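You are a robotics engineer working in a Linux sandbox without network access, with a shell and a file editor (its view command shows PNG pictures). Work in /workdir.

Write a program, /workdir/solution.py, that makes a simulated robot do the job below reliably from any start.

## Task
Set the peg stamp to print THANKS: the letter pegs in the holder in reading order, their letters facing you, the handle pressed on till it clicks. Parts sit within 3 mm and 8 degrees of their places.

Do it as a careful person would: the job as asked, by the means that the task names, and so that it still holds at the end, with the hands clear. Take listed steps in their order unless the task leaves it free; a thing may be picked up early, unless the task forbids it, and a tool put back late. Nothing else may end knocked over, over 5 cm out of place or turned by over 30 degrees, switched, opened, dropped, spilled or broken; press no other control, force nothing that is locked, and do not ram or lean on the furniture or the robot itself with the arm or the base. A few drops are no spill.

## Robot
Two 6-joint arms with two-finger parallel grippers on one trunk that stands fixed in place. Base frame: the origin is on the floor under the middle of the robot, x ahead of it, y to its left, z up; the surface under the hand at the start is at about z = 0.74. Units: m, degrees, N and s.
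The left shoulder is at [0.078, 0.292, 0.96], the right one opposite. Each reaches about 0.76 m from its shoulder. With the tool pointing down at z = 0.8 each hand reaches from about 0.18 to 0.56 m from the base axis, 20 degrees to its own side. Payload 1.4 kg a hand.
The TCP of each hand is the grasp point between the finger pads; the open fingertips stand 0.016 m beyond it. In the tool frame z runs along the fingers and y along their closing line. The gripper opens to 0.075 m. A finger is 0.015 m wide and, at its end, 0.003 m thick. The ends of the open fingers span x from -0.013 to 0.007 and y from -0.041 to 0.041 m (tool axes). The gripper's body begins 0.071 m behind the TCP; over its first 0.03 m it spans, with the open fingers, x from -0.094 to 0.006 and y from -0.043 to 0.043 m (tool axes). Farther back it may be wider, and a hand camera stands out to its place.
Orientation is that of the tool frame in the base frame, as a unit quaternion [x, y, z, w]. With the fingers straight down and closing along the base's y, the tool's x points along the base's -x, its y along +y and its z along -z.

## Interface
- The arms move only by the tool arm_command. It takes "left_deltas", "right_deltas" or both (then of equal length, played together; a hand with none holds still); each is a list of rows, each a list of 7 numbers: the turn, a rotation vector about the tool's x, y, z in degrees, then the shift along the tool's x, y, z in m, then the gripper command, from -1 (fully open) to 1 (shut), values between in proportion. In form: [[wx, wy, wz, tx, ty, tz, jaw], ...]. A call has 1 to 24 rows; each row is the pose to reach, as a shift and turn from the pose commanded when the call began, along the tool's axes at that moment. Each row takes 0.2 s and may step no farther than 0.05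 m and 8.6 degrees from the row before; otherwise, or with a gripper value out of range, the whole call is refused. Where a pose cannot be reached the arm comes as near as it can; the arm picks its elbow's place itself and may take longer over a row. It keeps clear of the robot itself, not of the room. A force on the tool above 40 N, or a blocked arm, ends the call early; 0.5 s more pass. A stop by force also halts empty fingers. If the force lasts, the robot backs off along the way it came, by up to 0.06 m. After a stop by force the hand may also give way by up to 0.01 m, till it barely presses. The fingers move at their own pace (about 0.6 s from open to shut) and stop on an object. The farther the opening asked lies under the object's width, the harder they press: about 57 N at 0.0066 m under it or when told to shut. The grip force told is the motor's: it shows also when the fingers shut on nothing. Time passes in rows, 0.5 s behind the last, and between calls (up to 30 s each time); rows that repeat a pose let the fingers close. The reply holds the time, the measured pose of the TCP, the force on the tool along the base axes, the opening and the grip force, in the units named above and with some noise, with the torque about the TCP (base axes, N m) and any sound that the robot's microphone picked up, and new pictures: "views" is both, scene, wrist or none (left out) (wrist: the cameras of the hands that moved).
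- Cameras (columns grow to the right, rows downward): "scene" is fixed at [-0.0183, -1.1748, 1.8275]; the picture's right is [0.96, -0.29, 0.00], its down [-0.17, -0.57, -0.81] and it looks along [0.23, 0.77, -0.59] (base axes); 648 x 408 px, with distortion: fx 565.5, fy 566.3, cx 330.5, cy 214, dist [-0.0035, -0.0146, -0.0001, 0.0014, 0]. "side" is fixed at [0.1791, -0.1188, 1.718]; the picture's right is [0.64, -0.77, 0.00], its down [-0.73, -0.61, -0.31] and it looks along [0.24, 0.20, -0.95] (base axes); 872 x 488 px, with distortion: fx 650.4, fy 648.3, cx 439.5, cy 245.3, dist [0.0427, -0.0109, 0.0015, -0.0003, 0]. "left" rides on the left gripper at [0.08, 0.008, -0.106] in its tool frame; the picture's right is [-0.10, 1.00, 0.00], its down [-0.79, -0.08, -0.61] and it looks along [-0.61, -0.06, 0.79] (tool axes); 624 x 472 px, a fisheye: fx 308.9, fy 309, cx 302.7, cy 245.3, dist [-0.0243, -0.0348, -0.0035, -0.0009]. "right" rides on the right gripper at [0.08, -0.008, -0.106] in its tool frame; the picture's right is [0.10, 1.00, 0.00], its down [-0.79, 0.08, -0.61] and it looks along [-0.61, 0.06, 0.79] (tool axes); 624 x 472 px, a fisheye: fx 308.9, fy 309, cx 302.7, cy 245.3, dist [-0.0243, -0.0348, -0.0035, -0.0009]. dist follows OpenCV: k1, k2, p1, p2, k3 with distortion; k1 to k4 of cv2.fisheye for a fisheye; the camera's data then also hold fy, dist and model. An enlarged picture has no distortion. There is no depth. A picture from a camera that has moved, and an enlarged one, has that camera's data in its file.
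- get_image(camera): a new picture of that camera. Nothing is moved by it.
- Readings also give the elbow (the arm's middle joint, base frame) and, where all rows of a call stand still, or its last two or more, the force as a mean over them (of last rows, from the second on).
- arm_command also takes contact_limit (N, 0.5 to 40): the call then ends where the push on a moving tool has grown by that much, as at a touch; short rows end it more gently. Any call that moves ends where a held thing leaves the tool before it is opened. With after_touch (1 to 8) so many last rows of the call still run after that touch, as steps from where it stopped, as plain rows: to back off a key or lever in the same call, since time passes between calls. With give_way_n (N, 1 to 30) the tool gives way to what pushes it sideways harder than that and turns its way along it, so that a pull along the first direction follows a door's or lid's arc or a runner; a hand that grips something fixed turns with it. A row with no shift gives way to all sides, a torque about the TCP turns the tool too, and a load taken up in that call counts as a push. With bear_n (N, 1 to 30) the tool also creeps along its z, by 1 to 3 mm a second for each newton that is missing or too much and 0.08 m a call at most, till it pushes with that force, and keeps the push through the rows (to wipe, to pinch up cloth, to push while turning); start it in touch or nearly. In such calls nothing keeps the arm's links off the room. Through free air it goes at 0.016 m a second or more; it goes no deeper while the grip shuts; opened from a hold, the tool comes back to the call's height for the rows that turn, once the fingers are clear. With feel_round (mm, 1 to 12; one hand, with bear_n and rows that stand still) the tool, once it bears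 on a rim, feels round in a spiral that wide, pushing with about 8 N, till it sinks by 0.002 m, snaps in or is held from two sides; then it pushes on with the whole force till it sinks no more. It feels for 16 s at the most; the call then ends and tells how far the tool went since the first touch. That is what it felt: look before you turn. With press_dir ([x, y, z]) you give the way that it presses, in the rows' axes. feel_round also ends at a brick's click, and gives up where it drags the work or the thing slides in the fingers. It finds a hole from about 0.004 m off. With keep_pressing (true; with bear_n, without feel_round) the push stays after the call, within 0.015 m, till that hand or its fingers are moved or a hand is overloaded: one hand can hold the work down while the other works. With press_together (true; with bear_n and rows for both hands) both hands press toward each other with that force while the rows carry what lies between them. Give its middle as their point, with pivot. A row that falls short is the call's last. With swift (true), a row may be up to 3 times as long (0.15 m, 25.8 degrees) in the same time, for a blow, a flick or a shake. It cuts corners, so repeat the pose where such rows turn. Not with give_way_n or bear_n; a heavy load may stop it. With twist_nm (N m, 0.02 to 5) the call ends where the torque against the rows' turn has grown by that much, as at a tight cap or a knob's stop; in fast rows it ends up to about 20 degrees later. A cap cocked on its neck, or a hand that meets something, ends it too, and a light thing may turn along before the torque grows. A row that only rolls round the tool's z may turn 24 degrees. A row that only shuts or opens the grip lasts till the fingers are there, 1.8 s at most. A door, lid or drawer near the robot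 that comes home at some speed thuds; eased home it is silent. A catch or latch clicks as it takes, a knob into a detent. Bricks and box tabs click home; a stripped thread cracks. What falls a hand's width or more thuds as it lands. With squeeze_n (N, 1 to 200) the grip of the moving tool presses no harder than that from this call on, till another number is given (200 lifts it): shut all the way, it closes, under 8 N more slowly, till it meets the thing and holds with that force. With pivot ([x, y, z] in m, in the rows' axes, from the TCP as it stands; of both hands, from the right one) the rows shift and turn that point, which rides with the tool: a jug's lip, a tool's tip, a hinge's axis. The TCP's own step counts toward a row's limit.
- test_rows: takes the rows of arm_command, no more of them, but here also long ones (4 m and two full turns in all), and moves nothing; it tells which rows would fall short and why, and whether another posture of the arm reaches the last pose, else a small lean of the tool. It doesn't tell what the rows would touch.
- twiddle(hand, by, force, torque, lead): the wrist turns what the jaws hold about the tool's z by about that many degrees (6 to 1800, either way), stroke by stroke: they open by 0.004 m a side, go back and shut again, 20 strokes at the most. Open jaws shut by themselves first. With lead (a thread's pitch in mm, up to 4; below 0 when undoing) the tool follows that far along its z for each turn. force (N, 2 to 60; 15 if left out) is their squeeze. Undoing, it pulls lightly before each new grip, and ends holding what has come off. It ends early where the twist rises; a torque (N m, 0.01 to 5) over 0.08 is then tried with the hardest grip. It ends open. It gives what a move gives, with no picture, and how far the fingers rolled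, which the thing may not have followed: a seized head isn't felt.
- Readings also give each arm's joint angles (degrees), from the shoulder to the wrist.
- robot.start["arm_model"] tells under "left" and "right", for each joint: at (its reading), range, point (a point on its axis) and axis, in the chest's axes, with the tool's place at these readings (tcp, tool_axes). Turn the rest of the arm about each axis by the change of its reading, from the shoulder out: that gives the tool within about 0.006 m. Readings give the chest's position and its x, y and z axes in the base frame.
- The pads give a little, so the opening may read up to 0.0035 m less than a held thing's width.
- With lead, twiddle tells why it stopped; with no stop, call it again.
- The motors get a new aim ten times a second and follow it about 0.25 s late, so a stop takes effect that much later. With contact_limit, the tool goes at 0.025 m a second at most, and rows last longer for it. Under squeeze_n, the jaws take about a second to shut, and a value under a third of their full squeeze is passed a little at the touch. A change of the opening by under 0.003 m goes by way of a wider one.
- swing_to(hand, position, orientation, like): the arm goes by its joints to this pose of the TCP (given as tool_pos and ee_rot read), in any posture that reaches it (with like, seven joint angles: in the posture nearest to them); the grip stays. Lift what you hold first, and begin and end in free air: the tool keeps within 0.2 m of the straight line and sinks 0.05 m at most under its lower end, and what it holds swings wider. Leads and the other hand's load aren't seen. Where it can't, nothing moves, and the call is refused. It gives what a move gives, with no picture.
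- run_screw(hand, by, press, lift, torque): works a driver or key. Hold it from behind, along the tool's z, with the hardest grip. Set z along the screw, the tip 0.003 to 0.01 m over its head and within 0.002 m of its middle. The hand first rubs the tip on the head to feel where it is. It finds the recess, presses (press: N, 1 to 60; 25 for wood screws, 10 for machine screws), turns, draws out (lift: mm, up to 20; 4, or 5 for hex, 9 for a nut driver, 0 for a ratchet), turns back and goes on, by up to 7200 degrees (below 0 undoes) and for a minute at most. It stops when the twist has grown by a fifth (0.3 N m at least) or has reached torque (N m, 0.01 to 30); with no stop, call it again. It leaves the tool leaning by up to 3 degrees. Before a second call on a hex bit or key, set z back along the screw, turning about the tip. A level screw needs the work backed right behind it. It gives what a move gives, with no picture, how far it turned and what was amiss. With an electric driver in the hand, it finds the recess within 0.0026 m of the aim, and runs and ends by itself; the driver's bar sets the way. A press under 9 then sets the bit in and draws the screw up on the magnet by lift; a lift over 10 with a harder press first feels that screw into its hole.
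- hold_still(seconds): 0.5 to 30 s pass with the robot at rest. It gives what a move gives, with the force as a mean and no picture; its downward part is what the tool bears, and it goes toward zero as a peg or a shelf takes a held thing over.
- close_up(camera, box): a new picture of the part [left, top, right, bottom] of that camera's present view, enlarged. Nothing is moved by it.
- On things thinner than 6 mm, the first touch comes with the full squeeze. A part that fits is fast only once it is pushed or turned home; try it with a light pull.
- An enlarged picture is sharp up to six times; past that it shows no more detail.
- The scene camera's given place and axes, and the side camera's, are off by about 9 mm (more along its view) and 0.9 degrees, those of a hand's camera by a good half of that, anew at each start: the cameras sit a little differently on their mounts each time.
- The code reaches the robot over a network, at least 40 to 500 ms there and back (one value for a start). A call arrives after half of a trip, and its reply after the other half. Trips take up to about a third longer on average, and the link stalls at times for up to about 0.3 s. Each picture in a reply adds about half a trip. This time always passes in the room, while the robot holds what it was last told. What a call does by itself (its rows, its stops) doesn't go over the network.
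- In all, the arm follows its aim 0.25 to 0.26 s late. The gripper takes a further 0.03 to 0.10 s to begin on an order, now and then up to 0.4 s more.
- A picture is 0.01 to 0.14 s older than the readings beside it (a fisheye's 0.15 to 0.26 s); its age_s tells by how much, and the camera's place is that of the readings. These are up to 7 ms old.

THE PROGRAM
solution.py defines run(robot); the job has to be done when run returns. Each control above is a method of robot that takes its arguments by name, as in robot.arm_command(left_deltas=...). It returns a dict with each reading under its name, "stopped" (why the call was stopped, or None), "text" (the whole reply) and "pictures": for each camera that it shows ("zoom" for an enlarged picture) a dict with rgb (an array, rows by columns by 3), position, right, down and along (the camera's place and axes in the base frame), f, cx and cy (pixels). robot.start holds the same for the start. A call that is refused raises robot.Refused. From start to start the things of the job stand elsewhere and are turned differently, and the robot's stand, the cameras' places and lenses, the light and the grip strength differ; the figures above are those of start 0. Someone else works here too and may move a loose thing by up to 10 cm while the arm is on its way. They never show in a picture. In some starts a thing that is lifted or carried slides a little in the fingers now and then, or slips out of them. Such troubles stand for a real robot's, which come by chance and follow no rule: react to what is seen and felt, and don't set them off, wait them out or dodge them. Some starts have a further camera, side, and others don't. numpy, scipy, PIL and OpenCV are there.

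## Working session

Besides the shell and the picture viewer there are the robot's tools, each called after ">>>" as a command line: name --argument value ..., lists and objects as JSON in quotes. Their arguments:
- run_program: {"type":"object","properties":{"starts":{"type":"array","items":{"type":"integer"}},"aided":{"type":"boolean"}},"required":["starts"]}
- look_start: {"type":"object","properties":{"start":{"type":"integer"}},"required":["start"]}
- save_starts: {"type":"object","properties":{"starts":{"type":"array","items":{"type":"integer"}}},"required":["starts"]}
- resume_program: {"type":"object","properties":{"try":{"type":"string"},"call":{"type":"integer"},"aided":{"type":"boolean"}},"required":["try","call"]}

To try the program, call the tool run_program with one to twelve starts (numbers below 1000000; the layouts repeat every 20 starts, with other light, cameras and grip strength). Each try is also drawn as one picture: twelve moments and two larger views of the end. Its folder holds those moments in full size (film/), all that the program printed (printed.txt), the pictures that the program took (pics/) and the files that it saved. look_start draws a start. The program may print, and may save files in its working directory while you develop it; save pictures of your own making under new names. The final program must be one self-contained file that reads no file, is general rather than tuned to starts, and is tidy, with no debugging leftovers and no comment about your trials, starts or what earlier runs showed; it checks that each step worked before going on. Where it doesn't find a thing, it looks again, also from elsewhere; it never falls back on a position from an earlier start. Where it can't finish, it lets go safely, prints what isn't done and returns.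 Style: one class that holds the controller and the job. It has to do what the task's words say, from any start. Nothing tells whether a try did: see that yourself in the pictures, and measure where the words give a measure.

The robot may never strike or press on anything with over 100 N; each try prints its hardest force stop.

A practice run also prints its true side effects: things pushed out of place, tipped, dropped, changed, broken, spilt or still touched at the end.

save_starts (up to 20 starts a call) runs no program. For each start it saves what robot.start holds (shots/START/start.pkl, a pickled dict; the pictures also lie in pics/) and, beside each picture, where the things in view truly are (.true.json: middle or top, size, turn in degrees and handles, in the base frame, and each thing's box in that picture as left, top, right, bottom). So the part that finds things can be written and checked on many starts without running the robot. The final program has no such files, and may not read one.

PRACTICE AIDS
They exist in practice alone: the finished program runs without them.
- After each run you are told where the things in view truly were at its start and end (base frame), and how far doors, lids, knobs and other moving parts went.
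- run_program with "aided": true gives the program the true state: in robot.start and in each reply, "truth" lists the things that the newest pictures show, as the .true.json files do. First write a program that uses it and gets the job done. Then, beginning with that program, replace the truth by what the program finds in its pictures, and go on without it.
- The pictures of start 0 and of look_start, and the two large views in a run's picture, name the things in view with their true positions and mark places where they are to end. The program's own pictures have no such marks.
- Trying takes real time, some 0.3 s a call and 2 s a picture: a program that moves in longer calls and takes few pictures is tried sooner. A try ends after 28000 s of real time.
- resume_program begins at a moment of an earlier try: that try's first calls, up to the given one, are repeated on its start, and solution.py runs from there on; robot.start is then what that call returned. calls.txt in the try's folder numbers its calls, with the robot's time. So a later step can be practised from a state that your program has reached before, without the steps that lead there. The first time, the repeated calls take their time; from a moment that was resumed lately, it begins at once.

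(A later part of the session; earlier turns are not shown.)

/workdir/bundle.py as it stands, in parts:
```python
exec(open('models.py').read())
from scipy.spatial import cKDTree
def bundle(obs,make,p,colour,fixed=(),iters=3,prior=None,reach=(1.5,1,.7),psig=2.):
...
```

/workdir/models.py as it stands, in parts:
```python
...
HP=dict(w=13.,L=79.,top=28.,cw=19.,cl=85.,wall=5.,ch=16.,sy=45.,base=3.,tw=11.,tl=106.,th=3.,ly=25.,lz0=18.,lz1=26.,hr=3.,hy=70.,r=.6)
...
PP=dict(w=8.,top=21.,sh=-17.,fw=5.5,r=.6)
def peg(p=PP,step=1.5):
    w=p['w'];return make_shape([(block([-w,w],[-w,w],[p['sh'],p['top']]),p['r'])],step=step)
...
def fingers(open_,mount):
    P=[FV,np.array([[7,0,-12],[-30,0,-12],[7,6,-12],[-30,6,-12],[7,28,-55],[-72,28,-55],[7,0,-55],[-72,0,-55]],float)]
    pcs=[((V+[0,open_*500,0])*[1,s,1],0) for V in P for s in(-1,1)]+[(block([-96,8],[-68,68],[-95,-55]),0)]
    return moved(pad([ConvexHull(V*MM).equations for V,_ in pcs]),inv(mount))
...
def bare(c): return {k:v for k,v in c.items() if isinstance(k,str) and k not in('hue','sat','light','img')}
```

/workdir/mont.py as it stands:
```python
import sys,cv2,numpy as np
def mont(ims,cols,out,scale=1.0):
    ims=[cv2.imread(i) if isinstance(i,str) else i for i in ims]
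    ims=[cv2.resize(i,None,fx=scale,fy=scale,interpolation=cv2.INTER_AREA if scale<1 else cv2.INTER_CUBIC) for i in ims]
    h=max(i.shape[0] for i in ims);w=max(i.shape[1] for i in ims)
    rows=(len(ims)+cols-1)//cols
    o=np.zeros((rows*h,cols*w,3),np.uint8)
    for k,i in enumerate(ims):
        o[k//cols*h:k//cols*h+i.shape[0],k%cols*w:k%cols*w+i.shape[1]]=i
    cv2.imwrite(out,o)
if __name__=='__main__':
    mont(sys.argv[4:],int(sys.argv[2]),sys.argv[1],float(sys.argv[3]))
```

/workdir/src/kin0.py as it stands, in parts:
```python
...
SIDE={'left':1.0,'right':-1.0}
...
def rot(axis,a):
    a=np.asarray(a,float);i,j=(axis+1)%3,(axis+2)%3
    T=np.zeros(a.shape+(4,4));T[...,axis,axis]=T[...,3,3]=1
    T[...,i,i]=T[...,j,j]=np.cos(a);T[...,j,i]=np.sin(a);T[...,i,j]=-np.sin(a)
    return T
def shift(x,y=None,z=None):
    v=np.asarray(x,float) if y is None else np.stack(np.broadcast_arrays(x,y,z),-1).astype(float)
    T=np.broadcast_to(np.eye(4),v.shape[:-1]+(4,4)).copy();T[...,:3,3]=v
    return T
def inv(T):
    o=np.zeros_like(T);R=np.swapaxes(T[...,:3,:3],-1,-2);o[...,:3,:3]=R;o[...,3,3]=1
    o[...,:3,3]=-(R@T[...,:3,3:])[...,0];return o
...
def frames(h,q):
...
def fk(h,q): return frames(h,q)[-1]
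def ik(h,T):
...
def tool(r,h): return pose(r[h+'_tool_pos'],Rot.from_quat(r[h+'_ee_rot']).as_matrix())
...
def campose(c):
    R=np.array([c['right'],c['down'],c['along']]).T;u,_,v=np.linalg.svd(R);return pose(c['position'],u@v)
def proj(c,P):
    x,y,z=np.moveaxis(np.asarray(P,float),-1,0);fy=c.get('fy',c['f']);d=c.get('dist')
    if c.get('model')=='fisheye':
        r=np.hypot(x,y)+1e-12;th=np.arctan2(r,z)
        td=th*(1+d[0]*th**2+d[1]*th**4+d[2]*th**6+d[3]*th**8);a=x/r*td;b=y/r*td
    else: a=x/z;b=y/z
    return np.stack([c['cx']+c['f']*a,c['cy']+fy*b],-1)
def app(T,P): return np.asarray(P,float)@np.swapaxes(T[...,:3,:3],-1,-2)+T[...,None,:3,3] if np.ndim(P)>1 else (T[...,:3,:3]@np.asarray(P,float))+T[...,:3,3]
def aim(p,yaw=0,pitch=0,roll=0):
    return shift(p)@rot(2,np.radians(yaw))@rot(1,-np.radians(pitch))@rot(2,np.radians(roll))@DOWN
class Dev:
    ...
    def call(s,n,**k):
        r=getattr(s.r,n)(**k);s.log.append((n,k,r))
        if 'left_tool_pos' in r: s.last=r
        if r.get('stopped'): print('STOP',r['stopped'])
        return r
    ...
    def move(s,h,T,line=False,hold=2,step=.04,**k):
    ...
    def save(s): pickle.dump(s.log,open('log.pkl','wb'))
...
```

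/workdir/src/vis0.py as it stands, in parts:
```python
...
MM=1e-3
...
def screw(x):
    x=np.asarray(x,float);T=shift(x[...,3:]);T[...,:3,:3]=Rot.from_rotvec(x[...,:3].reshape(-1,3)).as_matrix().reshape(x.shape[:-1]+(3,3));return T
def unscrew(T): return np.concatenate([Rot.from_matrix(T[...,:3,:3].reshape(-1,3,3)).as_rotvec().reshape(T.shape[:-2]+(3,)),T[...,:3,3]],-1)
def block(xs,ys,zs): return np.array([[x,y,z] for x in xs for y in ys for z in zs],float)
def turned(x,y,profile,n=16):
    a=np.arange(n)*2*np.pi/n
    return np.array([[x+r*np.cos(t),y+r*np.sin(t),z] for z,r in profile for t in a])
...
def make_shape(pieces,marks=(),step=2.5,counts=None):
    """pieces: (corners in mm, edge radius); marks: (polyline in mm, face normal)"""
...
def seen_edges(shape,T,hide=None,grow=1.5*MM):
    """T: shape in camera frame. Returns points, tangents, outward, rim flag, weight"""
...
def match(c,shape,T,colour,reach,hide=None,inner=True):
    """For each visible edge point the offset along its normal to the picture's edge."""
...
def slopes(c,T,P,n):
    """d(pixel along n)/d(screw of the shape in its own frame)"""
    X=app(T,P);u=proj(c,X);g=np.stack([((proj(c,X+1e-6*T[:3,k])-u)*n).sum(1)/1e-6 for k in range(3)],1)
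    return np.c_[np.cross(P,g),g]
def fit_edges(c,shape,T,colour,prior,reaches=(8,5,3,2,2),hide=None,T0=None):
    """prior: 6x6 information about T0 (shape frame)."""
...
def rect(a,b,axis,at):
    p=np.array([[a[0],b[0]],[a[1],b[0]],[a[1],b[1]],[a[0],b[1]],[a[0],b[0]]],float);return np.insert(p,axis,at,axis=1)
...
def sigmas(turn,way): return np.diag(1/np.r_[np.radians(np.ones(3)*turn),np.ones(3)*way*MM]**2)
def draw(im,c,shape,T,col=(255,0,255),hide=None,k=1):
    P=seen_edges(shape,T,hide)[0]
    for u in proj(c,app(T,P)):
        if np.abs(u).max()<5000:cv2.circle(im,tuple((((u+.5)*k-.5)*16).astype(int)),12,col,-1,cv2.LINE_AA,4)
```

```bash
cd /workdir; python3 - <<'E'
s=open('models.py').read()
a=s.index('HP=');b=s.index('RACK=')
s=s[:a]+'''HP=dict(w=13.3,wr=13.3,L=79.,top=28.,cw=19.,cl=84.8,wall=5.3,ch=16.3,sy=44.9,base=3.7,tw=12.,tl=106.8,th=3.9,ly=25.2,lz0=17.5,lz1=26.2,r=1.1,r2=1.,z0=0.,e=60.,zb=8.)
def holder(p=HP,step=2.5):
    g=lambda k:p[k];r=g('r2');z0=g('z0')
    P=[(block([-g('wr'),g('wr')],[-g('e')-1,g('e')+1],[g('zb'),g('top')]),g('r')),(block([-g('cw'),g('cw')],[-g('cl'),g('cl')],[z0,g('base')]),r)]
    for s in(-1,1):
        P.append((block([-g('w'),g('w')],[s*g('e'),s*g('L')],[8,g('top')]),g('r')))
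        P.append((block([-g('cw'),g('cw')],[s*(g('cl')-g('wall')),s*g('cl')],[z0,g('ch')]),r));P.append((block([-g('tw'),g('tw')],[s*(g('cl')-1),s*g('tl')],[z0,g('th')]),r))
        for t in(-1,1):P.append((block([t*(g('cw')-g('wall')),t*g('cw')],[s*g('sy'),s*g('cl')],[z0,g('ch')]),r))
    M=[(rect([-g('ly'),g('ly')],[g('lz0'),g('lz1')],0,-g('wr')-.2),[-1,0,0])]
    return make_shape(P,M,step)
'''+s[b:]
open('models.py','w').write(s)
E
cat > t2.py <<'E'
exec(open('bundle.py').read().split("if __name__")[0])
out=pickle.load(open('v/fits.pkl','rb'));obs=list(out.values())[::2]
p=bundle(obs,holder,dict(HP),'holder',fixed=('L','top','e'),iters=4)
H=holder(p)
for o in out.values():
    f=fit_edges(dict(o['z']),H,o['T'],'holder',sigmas(6,30),(3,2,1.5,1,.7),o['hide']);o.update(T=f['T'],info=f['info'],score=f['score'])
    f=fit_edges(dict(o['f']),H,o['T'],'holder',sigmas(6,30),(1.5,1,.7),o['hide']);o['Tf']=f['T']
d=np.array([unscrew(o['Tf']@inv(o['T']))[:3].tolist()+[np.linalg.norm(o['Tf'][:3,3])-np.linalg.norm(o['T'][:3,3])] for o in out.values()]);print(d.mean(0),d.std(0))
pickle.dump(out,open('v/fits.pkl','wb'))
E
python3 t2.py | tail -2
cat > t3.py <<'E'
exec(open('models.py').read())
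from scipy.optimize import least_squares
np.set_printoptions(precision=2,suppress=True,linewidth=200)
out=pickle.load(open('v/fits.pkl','rb'))
def load(h,q):
    F=frames(h,q);ax=[F[0][...,:3,2]*-SIDE[h],F[1][...,:3,1],F[2][...,:3,1],F[3][...,:3,1],F[4][...,:3,0]*SIDE[h],F[5][...,:3,2]*SIDE[h]]
    ms=[(1,1.4,[0,0,.13]),(2,1.,[.12,0,.05]),(3,.45,[0,0,-.05]),(4,.35,[0,0,0]),(5,.6,[0,0,-.08])]
    return np.stack([sum((np.cross(app(F[k],c)-F[j][...,:3,3],[0,0,-9.81*m])*ax[j]).sum(-1) for k,m,c in ms if k>=j) for j in range(6)],-1)
for s in (5,9,17):
  for h in SIDE:
    O=[o for k,o in out.items() if k[0]==s and o['h']==h and o['score']>.7]
    Tt=np.array([tool(o['r'],h) for o in O]);q=ik(h,Tt)[0];M=np.mean([inv(tool(o['r'],h))@campose(o['z']) for o in O],0);M[:3,:3]=Rot.from_matrix(M[:3,:3]).as_matrix()
    q=ik(h,np.array([campose(o['z']) for o in O])@inv(M))[0]
    G=load(h,q);Tm=np.array([o['T'] for o in O]);dirn=np.sign(q-np.array([o['qprev'] for o in O]))
    for mode in range(4):
        def res(x):
            qq=q+x[:6]+(mode>=1)*G*x[12:18]+(mode==2)*dirn*x[21:27]+(mode==3)*((q-q.mean(0))*x[21:27]+np.tanh(G/.1)*x[27:33])
            C=fk(h,qq)@M@screw(x[6:12]);Hh=shift(O[0]['hc']+[x[18],x[19],0])@rot(2,x[20])
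            e=unscrew(inv(Tm)@inv(C)@Hh)
            return np.r_[(e*[300,150,300,1e3,1e3,1e3]).ravel(),x[:6]*3,x[6:9]*100,x[9:12]*100,x[12:18]*10,x[18:20]*1e3,x[20]*100,x[21:]*10]
        r=least_squares(res,np.zeros(33),loss='soft_l1');e=r.fun[:6*len(O)].reshape(-1,6)/[300,150,300,1e3,1e3,1e3];x=r.x
        print(s,h,mode,'rms',np.degrees(e[:,:3].std(0)),e[:,3:].std(0)*1e3,'off',np.degrees(x[:6]),'mount',np.degrees(x[6:9]),x[9:12]*1e3,'k',np.degrees(x[12:18]),'x',np.degrees(x[21:]) if mode>1 else '')
E
python3 t3.py
```

```text
0.168 0.957 {'w': 13.39, 'wr': 13.31, 'L': 79.0, 'top': 28.0, 'cw': 18.94, 'cl': 84.53, 'wall': 5.04, 'ch': 16.19, 'sy': 44.97, 'base': 3.74, 'tw': 11.93, 'tl': 106.52, 'th': 3.8, 'ly': 25.14, 'lz0': 17.49, 'lz1': 26.09, 'r': 1.21, 'r2': 0.53, 'z0': 0.41, 'e': 60.0, 'zb': 7.62}
[-0.00190507 -0.00092693 -0.00088669  0.00154963] [0.00874561 0.0083531  0.00904887 0.00107452]
5 left 0 rms [0.16 0.19 0.15] [0.65 0.95 0.51] off [-0.21  0.46 -0.1   1.37 -0.42 -1.7 ] mount [ 0.17 -0.59 -0.32] [-4.07  6.66  5.55] k [ 0. -0. -0. -0. -0.  0.] x 
5 left 1 rms [0.14 0.18 0.15] [0.55 0.95 0.43] off [-0.15 -0.18  0.35  1.48 -0.38 -1.68] mount [ 0.17 -0.58 -0.32] [-4.22  5.66  6.91] k [ 0.    0.04 -0.07  0.41  0.65 -0.  ] x 
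5 left 2 rms [0.14 0.18 0.11] [0.36 0.75 0.42] off [-0.18 -0.03 -0.24  1.53 -0.36 -1.66] mount [ 0.15 -0.58 -0.32] [-4.17  5.84  7.  ] k [0.   0.03 0.01 0.32 0.46 0.  ] x [-0.11 -0.02  0.    0.   -0.05 -0.03  0.    0.    0.    0.    0.    0.  ]
5 left 3 rms [0.14 0.18 0.15] [0.53 0.94 0.46] off [-0.21  0.3  -0.59  1.58 -0.42 -1.68] mount [ 0.15 -0.58 -0.32] [-4.18  5.76  6.69] k [ 0.    0.01  0.05  0.37 -0.17 -0.  ] x [-0.22  0.29  0.24  0.2  -0.33 -0.03  0.    0.03 -0.05  0.02  0.02  0.  ]
5 right 0 rms [0.48 0.51 0.18] [2.22 1.48 0.94] off [-0.04  1.62 -1.61  4.86  2.74  2.58] mount [ 0.21 -0.16 -0.17] [ 6.19  3.99 -0.49] k [ 0.  0.  0.  0. -0.  0.] x 
5 right 1 rms [0.46 0.5  0.18] [1.87 1.47 0.99] off [-0.    1.12 -0.45  4.78  2.78  2.7 ] mount [ 0.18 -0.16 -0.17] [6.18 2.63 0.92] k [-0.    0.04 -0.28  1.    0.08  0.  ] x 
5 right 2 rms [0.45 0.49 0.14] [1.56 1.43 0.95] off [-0.08  1.29 -0.42  4.94  2.83  2.87] mount [ 0.16 -0.17 -0.18] [5.94 2.8  0.81] k [-0.    0.06 -0.39  1.08  0.44 -0.  ] x [-0.09 -0.06  0.03 -0.    0.08 -0.09  0.    0.    0.    0.    0.    0.  ]
5 right 3 rms [0.5  0.52 0.19] [1.44 1.31 0.86] off [-0.32  5.03 -4.85  5.24  2.77  2.76] mount [ 0.09 -0.27 -0.26] [6.21 3.1  0.44] k [ 0.   -0.32  0.41  0.19 -1.66 -0.  ] x [-0.69  2.31  0.48  0.2   1.14 -0.01  0.    0.44 -0.42  0.36  0.82  0.  ]
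9 left 0 rms [0.27 0.27 0.16] [0.52 0.88 1.  ] off [-0.63  0.4   0.1  -0.62 -1.42 -0.53] mount [-0.16  0.55  0.31] [ 3.86 -0.78 -3.14] k [-0.  0.  0. -0.  0.  0.] x 
9 left 1 rms [0.23 0.24 0.18] [0.48 0.73 0.69] off [-0.6  -0.9   1.56 -0.37 -1.4  -0.59] mount [-0.16  0.52  0.3 ] [ 4.1  -2.31 -0.64] k [ 0.    0.1  -0.28  0.87  0.83  0.  ] x 
9 left 2 rms [0.21 0.23 0.09] [0.35 0.49 0.67] off [-0.55 -0.69  1.29 -0.33 -1.36 -0.49] mount [-0.19  0.51  0.29] [ 4.22 -2.18 -0.65] k [ 0.    0.09 -0.26  0.84  0.93 -0.  ] x [-0.13 -0.05 -0.07 -0.06 -0.05 -0.02  0.    0.    0.    0.    0.    0.  ]
9 left 3 rms [0.21 0.23 0.13] [0.6  0.54 0.62] off [-0.6   0.38  0.38 -0.3  -1.38 -0.58] mount [-0.19  0.51  0.29] [ 4.2  -1.71 -1.09] k [-0.   -0.06 -0.07  0.03  2.51 -0.  ] x [-0.47  0.71 -0.27 -0.54  0.43 -0.02  0.    0.03  0.03  0.14 -0.06  0.  ]
9 right 0 rms [0.29 1.02 0.1 ] [0.62 0.71 0.9 ] off [-0.02 -0.    0.49 -1.07 -0.53 -2.75] mount [-0.01 -0.56 -0.43] [ 3.69  1.58 -8.7 ] k [-0. -0.  0.  0. -0.  0.] x 
9 right 1 rms [0.28 1.04 0.11] [0.54 0.58 0.72] off [-0.02 -0.76  0.21 -1.02 -0.54 -2.86] mount [-0.03 -0.57 -0.43] [ 3.66  0.94 -7.66] k [ 0.    0.06  0.1   0.32  0.23 -0.  ] x 
9 right 2 rms [0.28 1.03 0.09] [0.48 0.37 0.69] off [-0.03 -0.41  0.24 -1.02 -0.52 -2.78] mount [-0.03 -0.57 -0.43] [ 3.65  1.24 -8.  ] k [-0.    0.04  0.05  0.21  0.29  0.  ] x [-0.1  -0.02 -0.03 -0.02 -0.06 -0.01  0.    0.    0.    0.    0.    0.  ]
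9 right 3 rms [0.28 1.05 0.1 ] [0.47 0.48 0.64] off [-0.02 -1.01 -0.66 -0.68 -0.55 -2.78] mount [-0.03 -0.57 -0.43] [ 3.57  0.84 -7.23] k [-0.    0.13  0.21 -0.26 -0.82  0.  ] x [-0.48 -0.48  0.07 -0.38 -0.7   0.03  0.   -0.09 -0.06  0.08  0.01  0.  ]
17 left 0 rms [0.3  0.23 0.13] [0.57 0.89 1.03] off [ 1.08 -0.26  0.56 -2.24  1.62 -1.87] mount [0.16 0.33 0.3 ] [-5.86 -1.75 -4.97] k [-0.  0. -0.  0. -0. -0.] x 
17 left 1 rms [0.24 0.22 0.14] [0.46 0.73 0.46] off [ 1.19 -1.77  1.55 -2.29  1.63 -1.86] mount [0.12 0.33 0.3 ] [-5.7  -2.74 -3.4 ] k [-0.    0.11 -0.13  0.6   0.3   0.  ] x 
17 left 2 rms [0.21 0.22 0.08] [0.39 0.54 0.45] off [ 1.12 -1.53  1.2  -2.22  1.6  -1.89] mount [0.11 0.34 0.31] [-5.7  -2.59 -3.36] k [ 0.    0.11 -0.1   0.57  0.39 -0.  ] x [-0.1  -0.03 -0.03 -0.02 -0.05 -0.05  0.    0.    0.    0.    0.    0.  ]
17 left 3 rms [0.21 0.2  0.11] [0.43 0.63 0.44] off [ 1.17 -3.47  3.71 -2.66  1.71 -1.81] mount [0.07 0.34 0.31] [-5.7  -2.27 -4.22] k [ 0.    0.37 -0.63  1.13  1.4   0.  ] x [-0.14 -2.04 -0.03  0.47  0.86 -0.08 -0.   -0.31  0.33  0.07  0.19  0.  ]
17 right 0 rms [0.14 0.51 0.19] [0.83 0.84 0.45] off [-0.18  0.42  0.01 -0.15  0.57 -0.37] mount [ 0.27 -0.14 -0.1 ] [-0.8   0.04 15.41] k [ 0. -0. -0. -0. -0. -0.] x 
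17 right 1 rms [0.13 0.51 0.18] [0.72 0.77 0.45] off [-0.1  -0.51  0.7  -0.02  0.64 -0.27] mount [ 0.24 -0.12 -0.09] [-0.85 -1.33 17.02] k [ 0.    0.06 -0.13  0.52  0.56  0.  ] x 
17 right 2 rms [0.12 0.51 0.14] [0.46 0.46 0.43] off [-0.11 -0.39  0.61 -0.04  0.63 -0.27] mount [ 0.23 -0.13 -0.1 ] [-0.87 -1.18 16.9 ] k [-0.    0.06 -0.12  0.49  0.45  0.  ] x [-0.12 -0.05 -0.05 -0.02 -0.05 -0.03  0.    0.    0.    0.    0.    0.  ]
17 right 3 rms [0.12 0.53 0.19] [0.6  0.57 0.38] off [-0.13 -0.99  0.46  0.3   0.93 -0.24] mount [ 0.23 -0.15 -0.11] [-0.75 -1.32 16.98] k [ 0.    0.14 -0.11 -0.15  4.1  -0.  ] x [-0.15 -0.7  -0.15 -0.56  2.21  0.   -0.   -0.09  0.04  0.08  0.4   0.  ]
```

```bash
cd /workdir; cat >> models.py <<'E'
HP.update({'w': 13.4, 'wr': 13.3, 'cw': 18.95, 'cl': 84.55, 'wall': 5.0, 'ch': 16.2, 'sy': 45, 'base': 3.75, 'tw': 11.95, 'tl': 106.5, 'th': 3.8, 'ly': 25.1, 'lz0': 17.5, 'lz1': 26.1, 'r': 1.2, 'r2': 0.5, 'z0': 0.4, 'e': 60.0, 'zb': 7.6})
FP=dict(b0=-3.,b1=-7.,b2=-30.,b3=-52.,f0=1.,f1=2.2,f2=6.,f3=16.,g0=1.,g1=2.2,g2=6.,g3=14.,i0=0.,i1=0.,i2=0.,i3=1.,x0=6.)
def fshape(p,op,step=1.5):
    Z=[16,13.5,-12,-35];sec=[np.array([[p['x0'] if k==0 else 7,p[f'i{k}'],Z[k]],[p['x0'] if k==0 else 7,p[f'f{k}'],Z[k]],[p[f'b{k}'],p[f'i{k}'],Z[k]],[p[f'b{k}'],p[f'g{k}'],Z[k]]]) for k in range(4)]
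    S=make_shape([((np.r_[sec[k],sec[k+1]]+[0,op*500,0])*[1,s,1],0) for k in range(3) for s in(-1,1)],step=step)
    E=S['edges'];S['edges']=E[(E[:,2]>-.0345)]
    return S
E
cat > t4.py <<'E'
exec(open('models.py').read())
from scipy.spatial import cKDTree
from mont import mont
np.set_printoptions(precision=2,suppress=True,linewidth=200)
L=pickle.load(open('runs/007_start9/log.pkl','rb'));obs=[]
for i in (19,21,23,25,27):
    z=dict(L[i][2]['pictures']['zoom']);z['white']=[205,192,168];r=L[i-1][2];obs.append((z,r['left_gripper_width']))
M0=inv(tool(r,'left'))@campose(z);M=M0@screw(np.r_[np.radians([-.19,.51,.29]),.0042,-.0022,-.0007]);T=inv(M);Tp=T.copy();p=dict(FP);keys=[k for k in p if k not in('i0','i1','i2')];P0=dict(p)
pr=sigmas(.15,3)
for it in range(12):
    A=np.zeros((6+len(keys),)*2);A[:6,:6]=pr;A[6:,6:]=np.eye(len(keys))/1.**2;b=np.zeros(len(A));b[:6]=-pr@unscrew(inv(Tp)@T);b[6:]=[P0[k]-p[k] for k in keys];res=[]
    for z,op in obs:
        S=fshape(p,op);px=max(2.5,14*.7**it);m=match(z,S,T,'dark',px,inner=False);K=[]
        for k in keys:
            P=seen_edges(fshape({**p,k:p[k]+.01},op),T)[0];d,i=cKDTree(P).query(m['P']);K.append(((proj(z,app(T,P[i]))-m['uv'])*m['n']).sum(1)/.01*(d<5e-5))
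        J=np.c_[slopes(z,T,m['P'],m['n']),np.array(K).T];w=m['q']*m['w']/(1+(m['off']/(px/2))**2)**2
        A+=J.T@(J*w[:,None]);b+=J.T@(w*m['off']);res.append(np.median(np.abs(m['off'])))
    d=np.linalg.solve(A,b);T=T@screw(d[:6])
    for k,x in zip(keys,d[6:]):p[k]+=x
print(np.array(res),{k:round(float(v),2) for k,v in p.items()});e=unscrew(inv(M0)@inv(T));print(np.degrees(e[:3]),e[3:]*1e3)
ims=[]
for z,op in (obs[0],obs[3]):
    im=cv2.resize(z['rgb'][200:,:,::-1],None,fx=1.4,fy=1.4);draw(im,{**z,'cy':z['cy']-200},fshape(p,op),T,k=1.4,col=(0,255,0));ims.append(im)
mont(ims,2,'v/a.png')
E
python3 t4.py
```

```text
[0.22 0.18 0.27 0.2  0.23] {'b0': -2.98, 'b1': -7.35, 'b2': -25.9, 'b3': -51.73, 'f0': 2.54, 'f1': 2.98, 'f2': 7.54, 'f3': 17.17, 'g0': 1.0, 'g1': 2.2, 'g2': 6.0, 'g3': 14.0, 'i0': 0.0, 'i1': 0.0, 'i2': 0.0, 'i3': 2.63, 'x0': 6.68}
[-0.08  0.47  0.36] [ 4.93 -2.97 -1.09]
```

View /workdir/v/a.png

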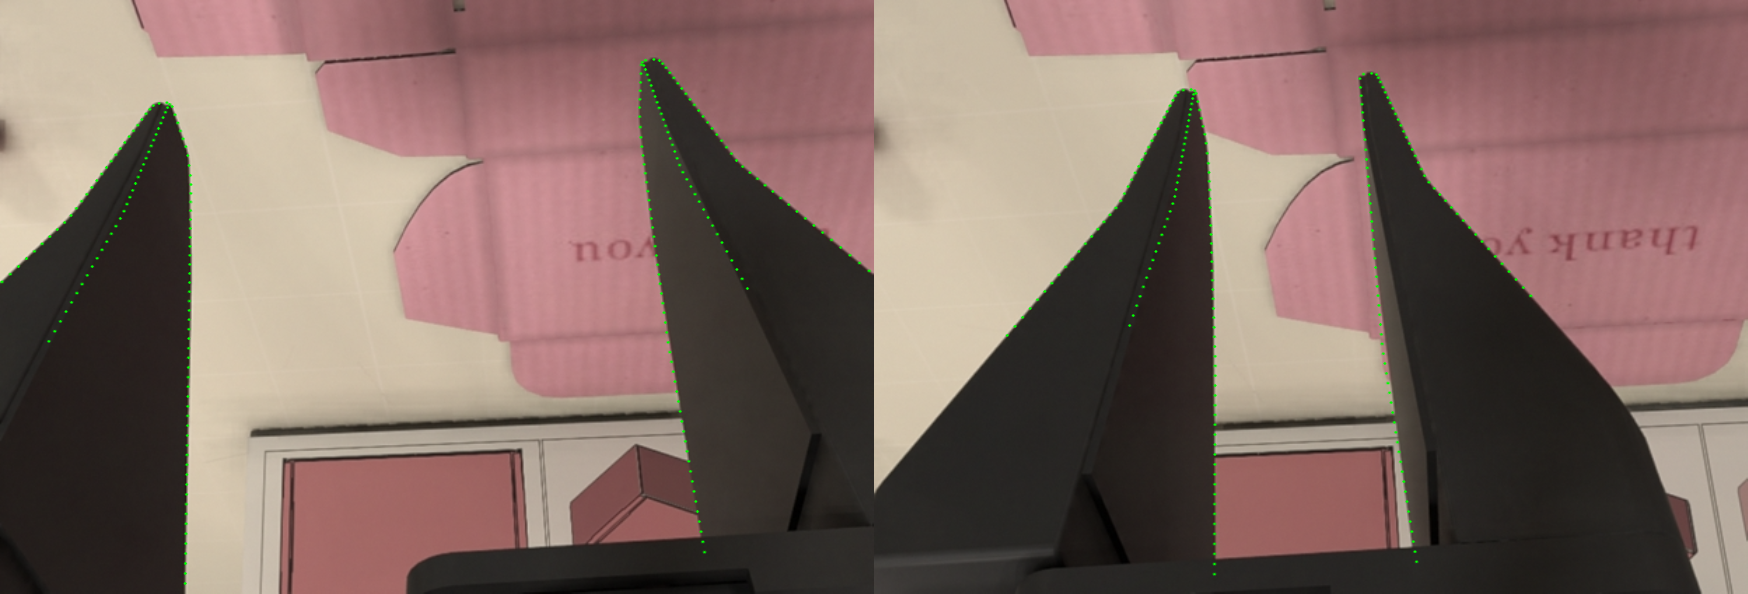

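```bash
cd /workdir; cat >> models.py <<'E'
FP.update({'b0': -3, 'b1': -7.35, 'b2': -25.9, 'b3': -51.7, 'f0': 2.55, 'f1': 3, 'f2': 7.55, 'f3': 17.2,'i3': 2.6, 'x0': 6.7})
AP=dict(L=79.,w=11.,lw=11.,li=62.,lo=78.,lh=22.,bt=32.,r=1.,pr=2.5,pt=.8,pz=-6.,k0=10.,k1=8.5,z1=47.,k2=14.5,z2=60.,k3=15.,z3=68.,k4=12.,z4=73.5,k5=5.,top=76.,z0=0.,py=70.)
def handle(p=AP,step=2.5):
    g=lambda k:p[k];r=g('r')
    P=[(block([-g('L'),g('L')],[-g('w'),g('w')],[g('lh'),g('bt')]),r)]
    for s in(-1,1):
        P.append((block([s*g('li'),s*g('lo')],[-g('lw'),g('lw')],[g('z0'),g('lh')+1]),r))
    P+=[(turned(0,0,[(g('bt')-1,g('k0')),(g('z1'),g('k1'))]),0),(turned(0,0,[(g('z1'),g('k1')),(g('z2'),g('k2')),(g('z3'),g('k3')),(g('z4'),g('k4')),(g('top'),g('k5'))]),0)]
    return make_shape(P,step=step)
E
cat > t5.py <<'E'
exec(open('bundle.py').read().split("if __name__")[0])
from mont import mont
np.set_printoptions(precision=2,suppress=True,linewidth=200)
L=pickle.load(open('runs/007_start9/log.pkl','rb'));h='right'
def cam(i):
    z=dict(L[i][2]['pictures']['zoom']);r=L[i-1][2];z['white']=[150,147,128];M0=inv(tool(r,h))@campose(z);M=M0@screw(np.r_[np.radians([-.01,-.56,-.43]),.0037,.0016,-.0087])
    return z,fk(h,ik(h,tool(r,h))[0]+np.radians([-.02,0,.49,-1.07,-.53,-2.75]))@M,fingers(.075,M)
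obs=[];W=shift(.497,-.193,.753)@rot(2,np.radians(87))@rot(0,np.radians(86))@shift(0,0,-.0325)
for i in (32,34,36,39,42,44):
    z,C,hide=cam(i);f=fit_edges(z,handle(),inv(C)@W,'wood knob',sigmas(5,10),(6,4,3,2,1.5),hide);obs.append(dict(z=bare(z),T=f['T'],hide=hide,C=C))
p=bundle(obs,handle,dict(AP),'wood knob',fixed=('L','z0','pr','pt','pz','py'),iters=5,reach=(3,2,1.5,1))
p=bundle(obs,handle,p,'wood knob',fixed=('L','z0','pr','pt','pz','py'),iters=3)
for o in obs:e=unscrew(inv(W)@o['C']@o['T']);print(np.degrees(e[:3]),e[3:]*1e3)
ims=[]
for o in obs[:3]:
    im=o['z']['rgb'][...,::-1].copy();draw(im,o['z'],handle(p),o['T'],col=(0,255,0));ims.append(im)
    for u in proj(o['z'],app(o['T'],np.array([[s*70+x,0,zz] for s in(-1,1) for x,zz in((0,-11),(2.5,-6),(-2.5,-6),(2.5,0),(-2.5,0))])*MM)):cv2.circle(im,tuple((u*16).astype(int)),12,(0,0,255),-1,cv2.LINE_AA,4)
obs=[];W=shift(.306,-.051,.761)@rot(2,np.radians(77))
for i in (46,48,50,53,55):
    z,C,hide=cam(i);f=fit_edges(z,peg(),inv(C)@W,'H',sigmas(5,10),(6,4,3,2,1.5),hide);obs.append(dict(z=bare(z),T=f['T'],hide=hide,C=C))
p=bundle(obs,peg,dict(PP),'H',fixed=('top','fw','w'),iters=4)
for o in obs:e=unscrew(inv(W)@o['C']@o['T']);print(np.degrees(e[:3]),e[3:]*1e3)
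for o in (obs[0],obs[3],obs[4]):
    im=o['z']['rgb'][...,::-1].copy();draw(im,o['z'],peg(p),o['T'],col=(0,255,0));ims.append(im)
    for u in proj(o['z'],app(o['T'],block([-5.5,5.5],[-5.5,5.5],[-21])*MM)):cv2.circle(im,tuple((u*16).astype(int)),20,(0,0,255),-1,cv2.LINE_AA,4)
mont(ims,3,'v/a.png',.9)
E
python3 t5.py | cut -c1-420 | sed -n '8,14p;18,30p'
```

```text
0.247 0.762 {'L': 79.0, 'w': 10.36, 'lw': 10.96, 'li': 62.12, 'lo': 78.21, 'lh': 21.88, 'bt': 31.58, 'r': 1.09, 'pr': 2.5, 'pt': 0.8, 'pz': -6.0, 'k0': 9.13, 'k1': 8.25, 'z1': 49.42, 'k2': 14.79, 'z2': 62.69, 'k3': 14.54, 'z3': 70.83, 'k4': 12.78, 'z4': 73.18, 'k5': 10.47, 'top': 74.39, 'z0': 0.0, 'py': 70.0}
[ 0.32  0.39 -0.15] [-0.16 -1.27 -0.63]
[ 0.6   0.42 -0.21] [ 0.96 -1.92 -0.35]
[-0.1   0.5   0.27] [ 0.19 -1.75 -1.07]
[ 0.23  0.18 -0.44] [-1.4  -1.55  0.59]
[-0.16  0.56  0.15] [ 0.6  -1.68 -0.86]
[ 0.61  0.23 -0.07] [-0.72 -0.98  0.19]
0.263 0.918 {'w': 8.0, 'top': 21.0, 'sh': -16.9, 'fw': 5.5, 'r': 0.44}
[-0.03  0.41  0.1 ] [ 0.75 -1.35 -3.25]
[ 0.52 -1.78  0.37] [ 0.78  1.83 -0.73]
[-0.81  0.21  0.34] [ 0.2   4.99 -7.2 ]
[0.12 0.53 0.06] [-1.59 -2.04 -3.42]
[0.14 0.18 1.43] [ 1.47 -1.93 -2.01]
```

View /workdir/v/a.png

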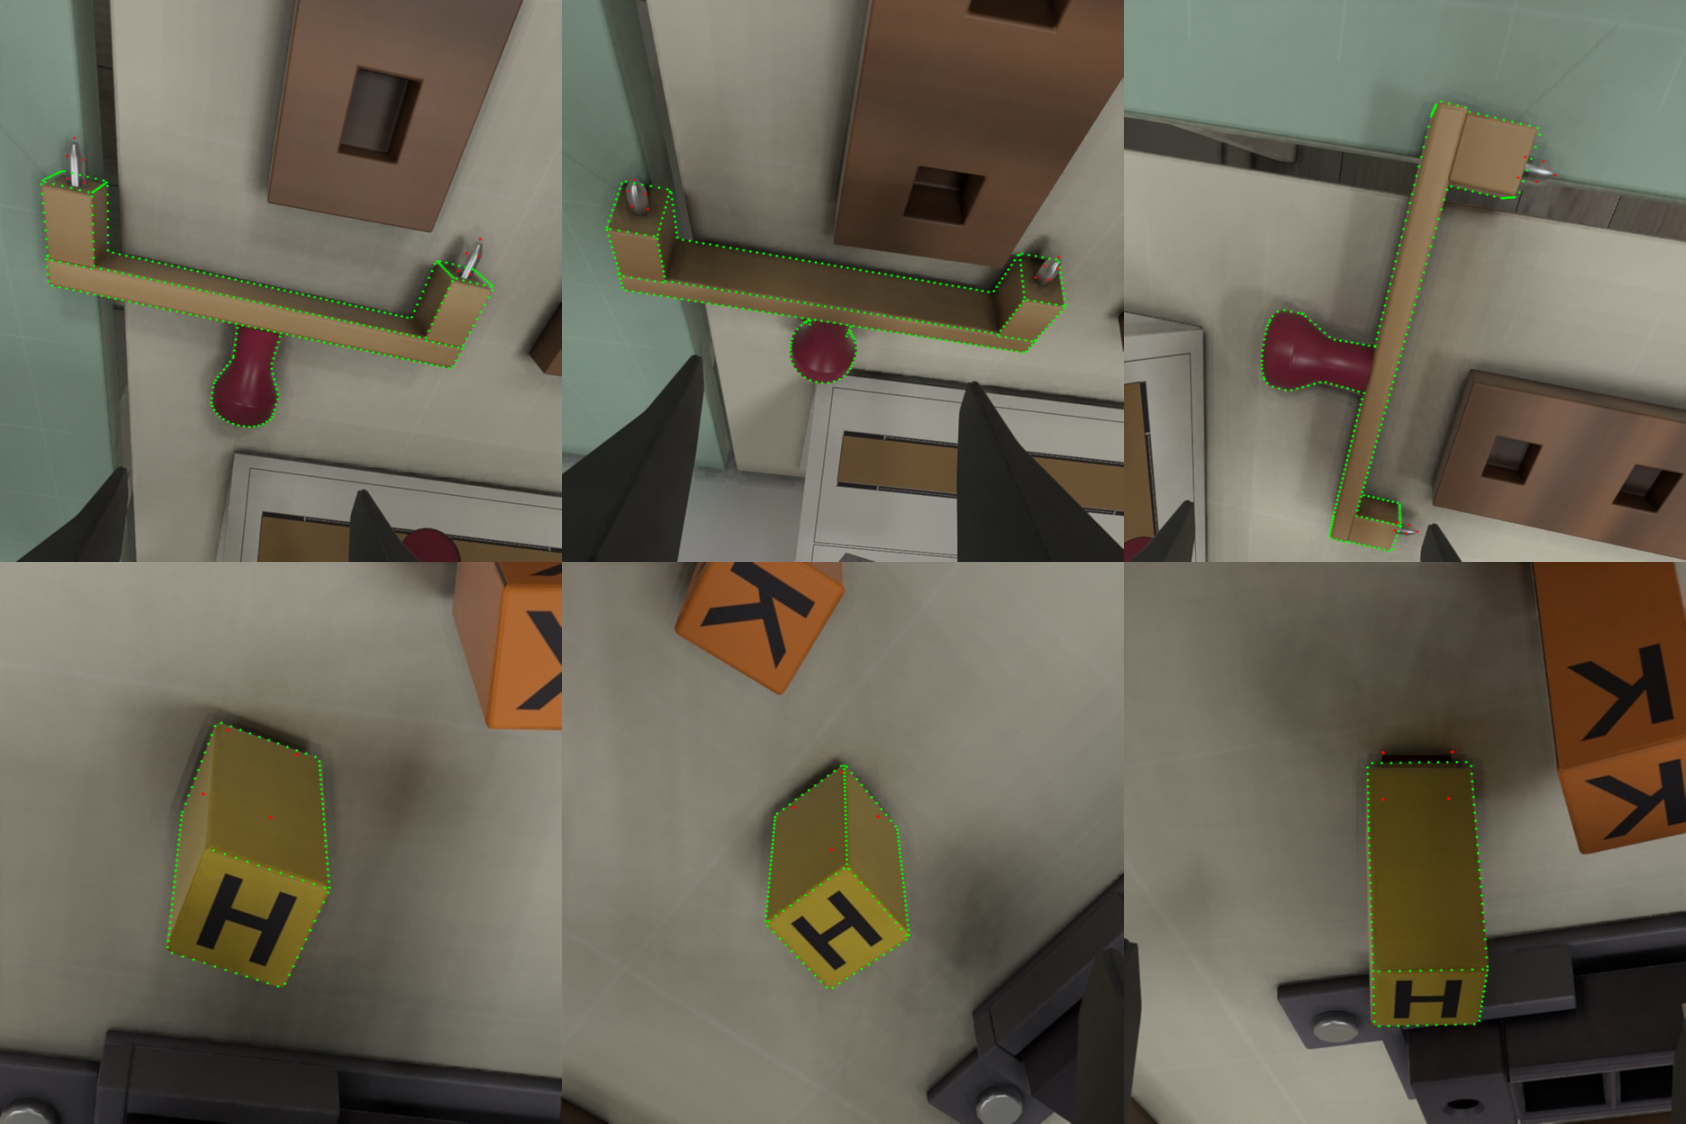

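```bash
cd /workdir
cat > e3.py <<'E'
def run(robot):
    d=Dev(robot);np.set_printoptions(precision=2,suppress=True,linewidth=200)
    d.move('right',aim([.25,-.42,.98],-20));h='left';rng=np.random.default_rng(1)
    def err(T):
        M=tool(d.last,h);return np.r_[Rot.from_matrix(T[:3,:3]@M[:3,:3].T).as_rotvec(degrees=True),(T[:3,3]-M[:3,3])*1e3]
    def show(s,T): print(s,err(T),d.last[h+'_contact_force'],d.last['clock'])
    for T in (aim([.47,.1,.85],0,20),aim([.33,.1,.85],0,0,60)):
        d.move(h,T,hold=0);show('arrive',T)
        for k in range(3):d.call('hold_still',seconds=.7);show('wait',T)
        for v in ([0,1,0],[0,1,0],[0,1,0],[0,-1,0],[0,-1,0],[0,-1,0],[0,-1,0],[0,-1,0],[1,0,0],[1,0,0],[-1,0,0],[-1,0,0],[-1,0,0],[-1,0,0],[0,0,-5],[0,0,-5],[0,0,-5],[0,0,5]):
            T=shift(np.array(v)*1e-3)@T;d.move(h,T,line=True,hold=1);show(str(v),T)
        for trial in range(2):
            T=shift(rng.uniform(-.01,.01,3))@T;d.move(h,T,line=True,hold=1);show('new',T)
            for k in range(5):
                e=err(T);C=d.cmd[h].copy();C[:3,:3]=Rot.from_rotvec(e[:3],degrees=True).as_matrix()@C[:3,:3];C[:3,3]+=e[3:]*1e-3
                d.move(h,C,line=True,hold=1);show(' corr',T)
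    d.save()
E
cat src/kin0.py e3.py > solution.py
```

```text
(no output)
```

>>> run_program --starts '[5]' --aided true

```text
start 5: the program ran to its end; ended at 72 s after 69 calls; force stops 0; side effects: none; picture: runs/008_start5/film.png
truly, at the start (base frame, m): letter peg middle [0.407, 0.013, 0.761], turned -67.0 degrees; letter peg middle [0.586, -0.098, 0.761], turned -143.0 degrees; letter peg middle [0.342, -0.131, 0.761], turned 68.0 degrees; letter peg middle [0.314, 0.046, 0.761], turned 102.0 degrees; letter peg middle [0.361, -0.033, 0.761], turned -168.0 degrees; letter peg middle [0.32, 0.084, 0.761], turned 32.0 degrees; stamp handle middle [0.314, 0.241, 0.753], turned -90.0 degrees; peg holder middle [0.475, 0.065, 0.758], turned -90.0 degrees; letter rack middle [0.475, 0.25, 0.75], turned -90.0 degrees; handle rest middle [0.575, 0.065, 0.749], turned -90.0 degrees; letter rack middle [0.475, -0.12, 0.75], turned -90.0 degrees; dispenser rod middle [0.572, -0.391, 0.766], turned -57.0 degrees; rod rest middle [0.6, -0.395, 0.753], turned -90.0 degrees; rod knob middle [0.626, -0.436, 0.764], turned 87.0 degrees; pink postal box right inner wall middle [0.423, 0.468, 0.741], turned to 0.0 degrees (shut 90.0, open 0.0); pink postal box right wall top middle [0.423, 0.494, 0.741], turned to 0.0 degrees (shut 90.0, open 0.0)
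truly, at the end (base frame, m): letter peg middle [0.407, 0.013, 0.761], turned -67.0 degrees; letter peg middle [0.586, -0.098, 0.761], turned -143.0 degrees; letter peg middle [0.342, -0.131, 0.761], turned 68.0 degrees; letter peg middle [0.314, 0.046, 0.761], turned 102.0 degrees; letter peg middle [0.361, -0.033, 0.761], turned -168.0 degrees; letter peg middle [0.32, 0.084, 0.761], turned 32.0 degrees; stamp handle middle [0.314, 0.241, 0.753], turned -90.0 degrees; peg holder middle [0.475, 0.065, 0.758], turned -90.0 degrees; letter rack middle [0.475, 0.25, 0.75], turned -90.0 degrees; handle rest middle [0.575, 0.065, 0.749], turned -90.0 degrees; letter rack middle [0.475, -0.12, 0.75], turned -90.0 degrees; pink postal box right inner wall middle [0.423, 0.468, 0.741], turned to 0.0 degrees (shut 90.0, open 0.0); dispenser rod middle [0.572, -0.391, 0.766], turned -57.0 degrees; pink postal box right wall top middle [0.423, 0.494, 0.741], turned to 0.0 degrees (shut 90.0, open 0.0); rod rest middle [0.6, -0.395, 0.753], turned -90.0 degrees; pink postal box right front ear middle [0.347, 0.524, 0.741], turned to -0.0 degrees (shut 90.0, open 0.0)
truly, parts that move: pink postal box right inner wall turns from 90 (shut) to 0 (open) degrees: 0 at the start, 0 to 0 on the way, 0 at the end; pink postal box right wall top turns from 90 (shut) to 0 (open) degrees: 0 at the start, 0 to 0 on the way, 0 at the end; pink postal box right outer wall turns from 90 (shut) to 0 (open) degrees: 0 at the start, 0 to 0 on the way, 0 at the end; pink postal box right front ear turns from 90 (shut) to 0 (open) degrees: -0 at the start, -0 to -0 on the way, -0 at the end
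9 -0.05  1.25] [-1.3, 1.6, 0.0] 34.6
 corr [-0.09 -0.08 -0.13 -0.19  0.25  1.15] [0.1, 0.2, -0.2] 35.5
 corr [-0.11 -0.19 -0.02  0.11  0.25  1.05] [0.1, 0.4, 0.1] 36.5
arrive [-0.35 -0.07 -0.1  -1.   -3.    1.2 ] [-4.6, 3.1, 0.9] 39.1
wait [-0.35 -0.07  0.16 -0.8  -2.4   1.  ] [-0.2, 0.6, -0.9] 40.3
wait [-0.35 -0.07  0.16 -0.8  -2.4   1.  ] [1.0, 0.3, -1.4] 41.6
wait [-0.35 -0.07  0.16 -0.8  -2.4   1.  ] [0.6, 0.6, -0.5] 42.9
[0, 1, 0] [-0.35 -0.07  0.16 -0.8  -1.3   0.9 ] [0.0, -0.7, -0.1] 43.8
[0, 1, 0] [-0.35 -0.07 -0.1  -1.4  -1.3   0.9 ] [0.2, 0.0, -1.3] 44.8
[0, 1, 0] [-0.45 -0.13 -0.1  -0.9  -0.5   1.2 ] [-2.5, 1.5, -0.4] 45.8
[0, -1, 0] [-0.45 -0.13 -0.   -0.7  -1.4   1.3 ] [-2.4, 1.7, -0.7] 46.7
[0, -1, 0] [-0.45 -0.13  0.16 -0.2  -1.4   0.9 ] [-0.1, 0.4, -0.7] 47.7
[0, -1, 0] [-0.45 -0.13  0.16 -0.1  -2.1   0.9 ] [-1.3, 1.6, 0.1] 48.7
[0, -1, 0] [-0.31  0.08  0.16 -0.4  -1.3   0.4 ] [-0.7, 0.6, 0.4] 49.6
[0, -1, 0] [-0.21  0.14  0.16 -1.   -1.3   0.2 ] [-0.9, 1.6, -0.5] 50.6
[1, 0, 0] [-0.31  0.08  0.16 -0.3  -1.6   0.9 ] [-1.6, 1.5, -0.9] 51.6
[1, 0, 0] [-0.21  0.14  0.16 -0.2  -1.1   0.3 ] [-1.0, 0.4, 0.1] 52.5
[-1, 0, 0] [-0.21  0.14  0.16 -1.   -1.1   0.2 ] [-0.4, 0.0, 0.2] 53.5
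[-1, 0, 0] [-0.21  0.14  0.16 -1.8  -0.6   0.2 ] [0.1, 0.8, -0.5] 54.5
[-1, 0, 0] [-0.31  0.08  0.16 -2.2  -0.7   0.4 ] [2.0, -0.7, -0.4] 55.5
[-1, 0, 0] [-0.41  0.03  0.25 -1.8  -0.9   1.2 ] [1.4, -0.5, -0.1] 56.4
[0, 0, -5] [-0.21  0.14  0.16 -1.7  -1.   -1.5 ] [-0.1, -0.6, 1.4] 57.4
[0, 0, -5] [-0.27  0.24  0.16 -1.5  -1.   -2.1 ] [-0.3, -0.2, 0.2] 58.4
[0, 0, -5] [-0.21  0.14  0.16 -1.8  -1.2  -1.5 ] [0.0, -0.3, 0.9] 59.4
[0, 0, 5] [-0.5  -0.29  0.16 -0.2  -1.5   2.2 ] [-0.2, 1.3, 0.2] 60.3
new [-0.17  0.3   0.1  -1.55  0.08 -0.61] [-0.8, 1.4, 0.4] 61.3
 corr [-0.02  0.26 -0.   -1.15  0.08 -0.41] [1.8, -0.7, 0.3] 62.3
 corr [ 0.23 -0.4  -0.    1.05 -0.02  0.29] [-0.6, -0.4, 0.3] 63.2
 corr [-0.13 -0.47 -0.    2.35 -0.22  0.39] [-2.5, 1.5, 0.0] 64.2
 corr [ 0.1   0.06 -0.1  -0.15 -0.22  0.39] [-0.4, -0.1, 0.3] 65.2
 corr [ 0.1   0.06 -0.1  -0.15 -0.22  0.39] [-0.4, 0.5, 0.6] 66.1
new [-0.08 -0.31 -0.   -0.69  0.75  1.65] [-0.3, -1.0, -0.4] 67.1
 corr [-0.21  0.14 -0.   -0.09 -0.15 -0.15] [0.2, 0.4, 0.0] 68.1
 corr [ 0.1   0.06 -0.1  -0.39  0.25 -0.15] [1.7, -1.9, -0.7] 69.0
 corr [ 0.1   0.06 -0.26 -0.09 -0.35 -0.05] [0.8, -0.3, -0.3] 70.0
 corr [0.   0.   0.25 1.41 0.25 0.15] [1.2, 0.0, 0.1] 71.0
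 corr [-0.1  -0.06  0.25  0.31 -0.45 -1.45] [4.1, -2.7, -1.9] 71.9
```

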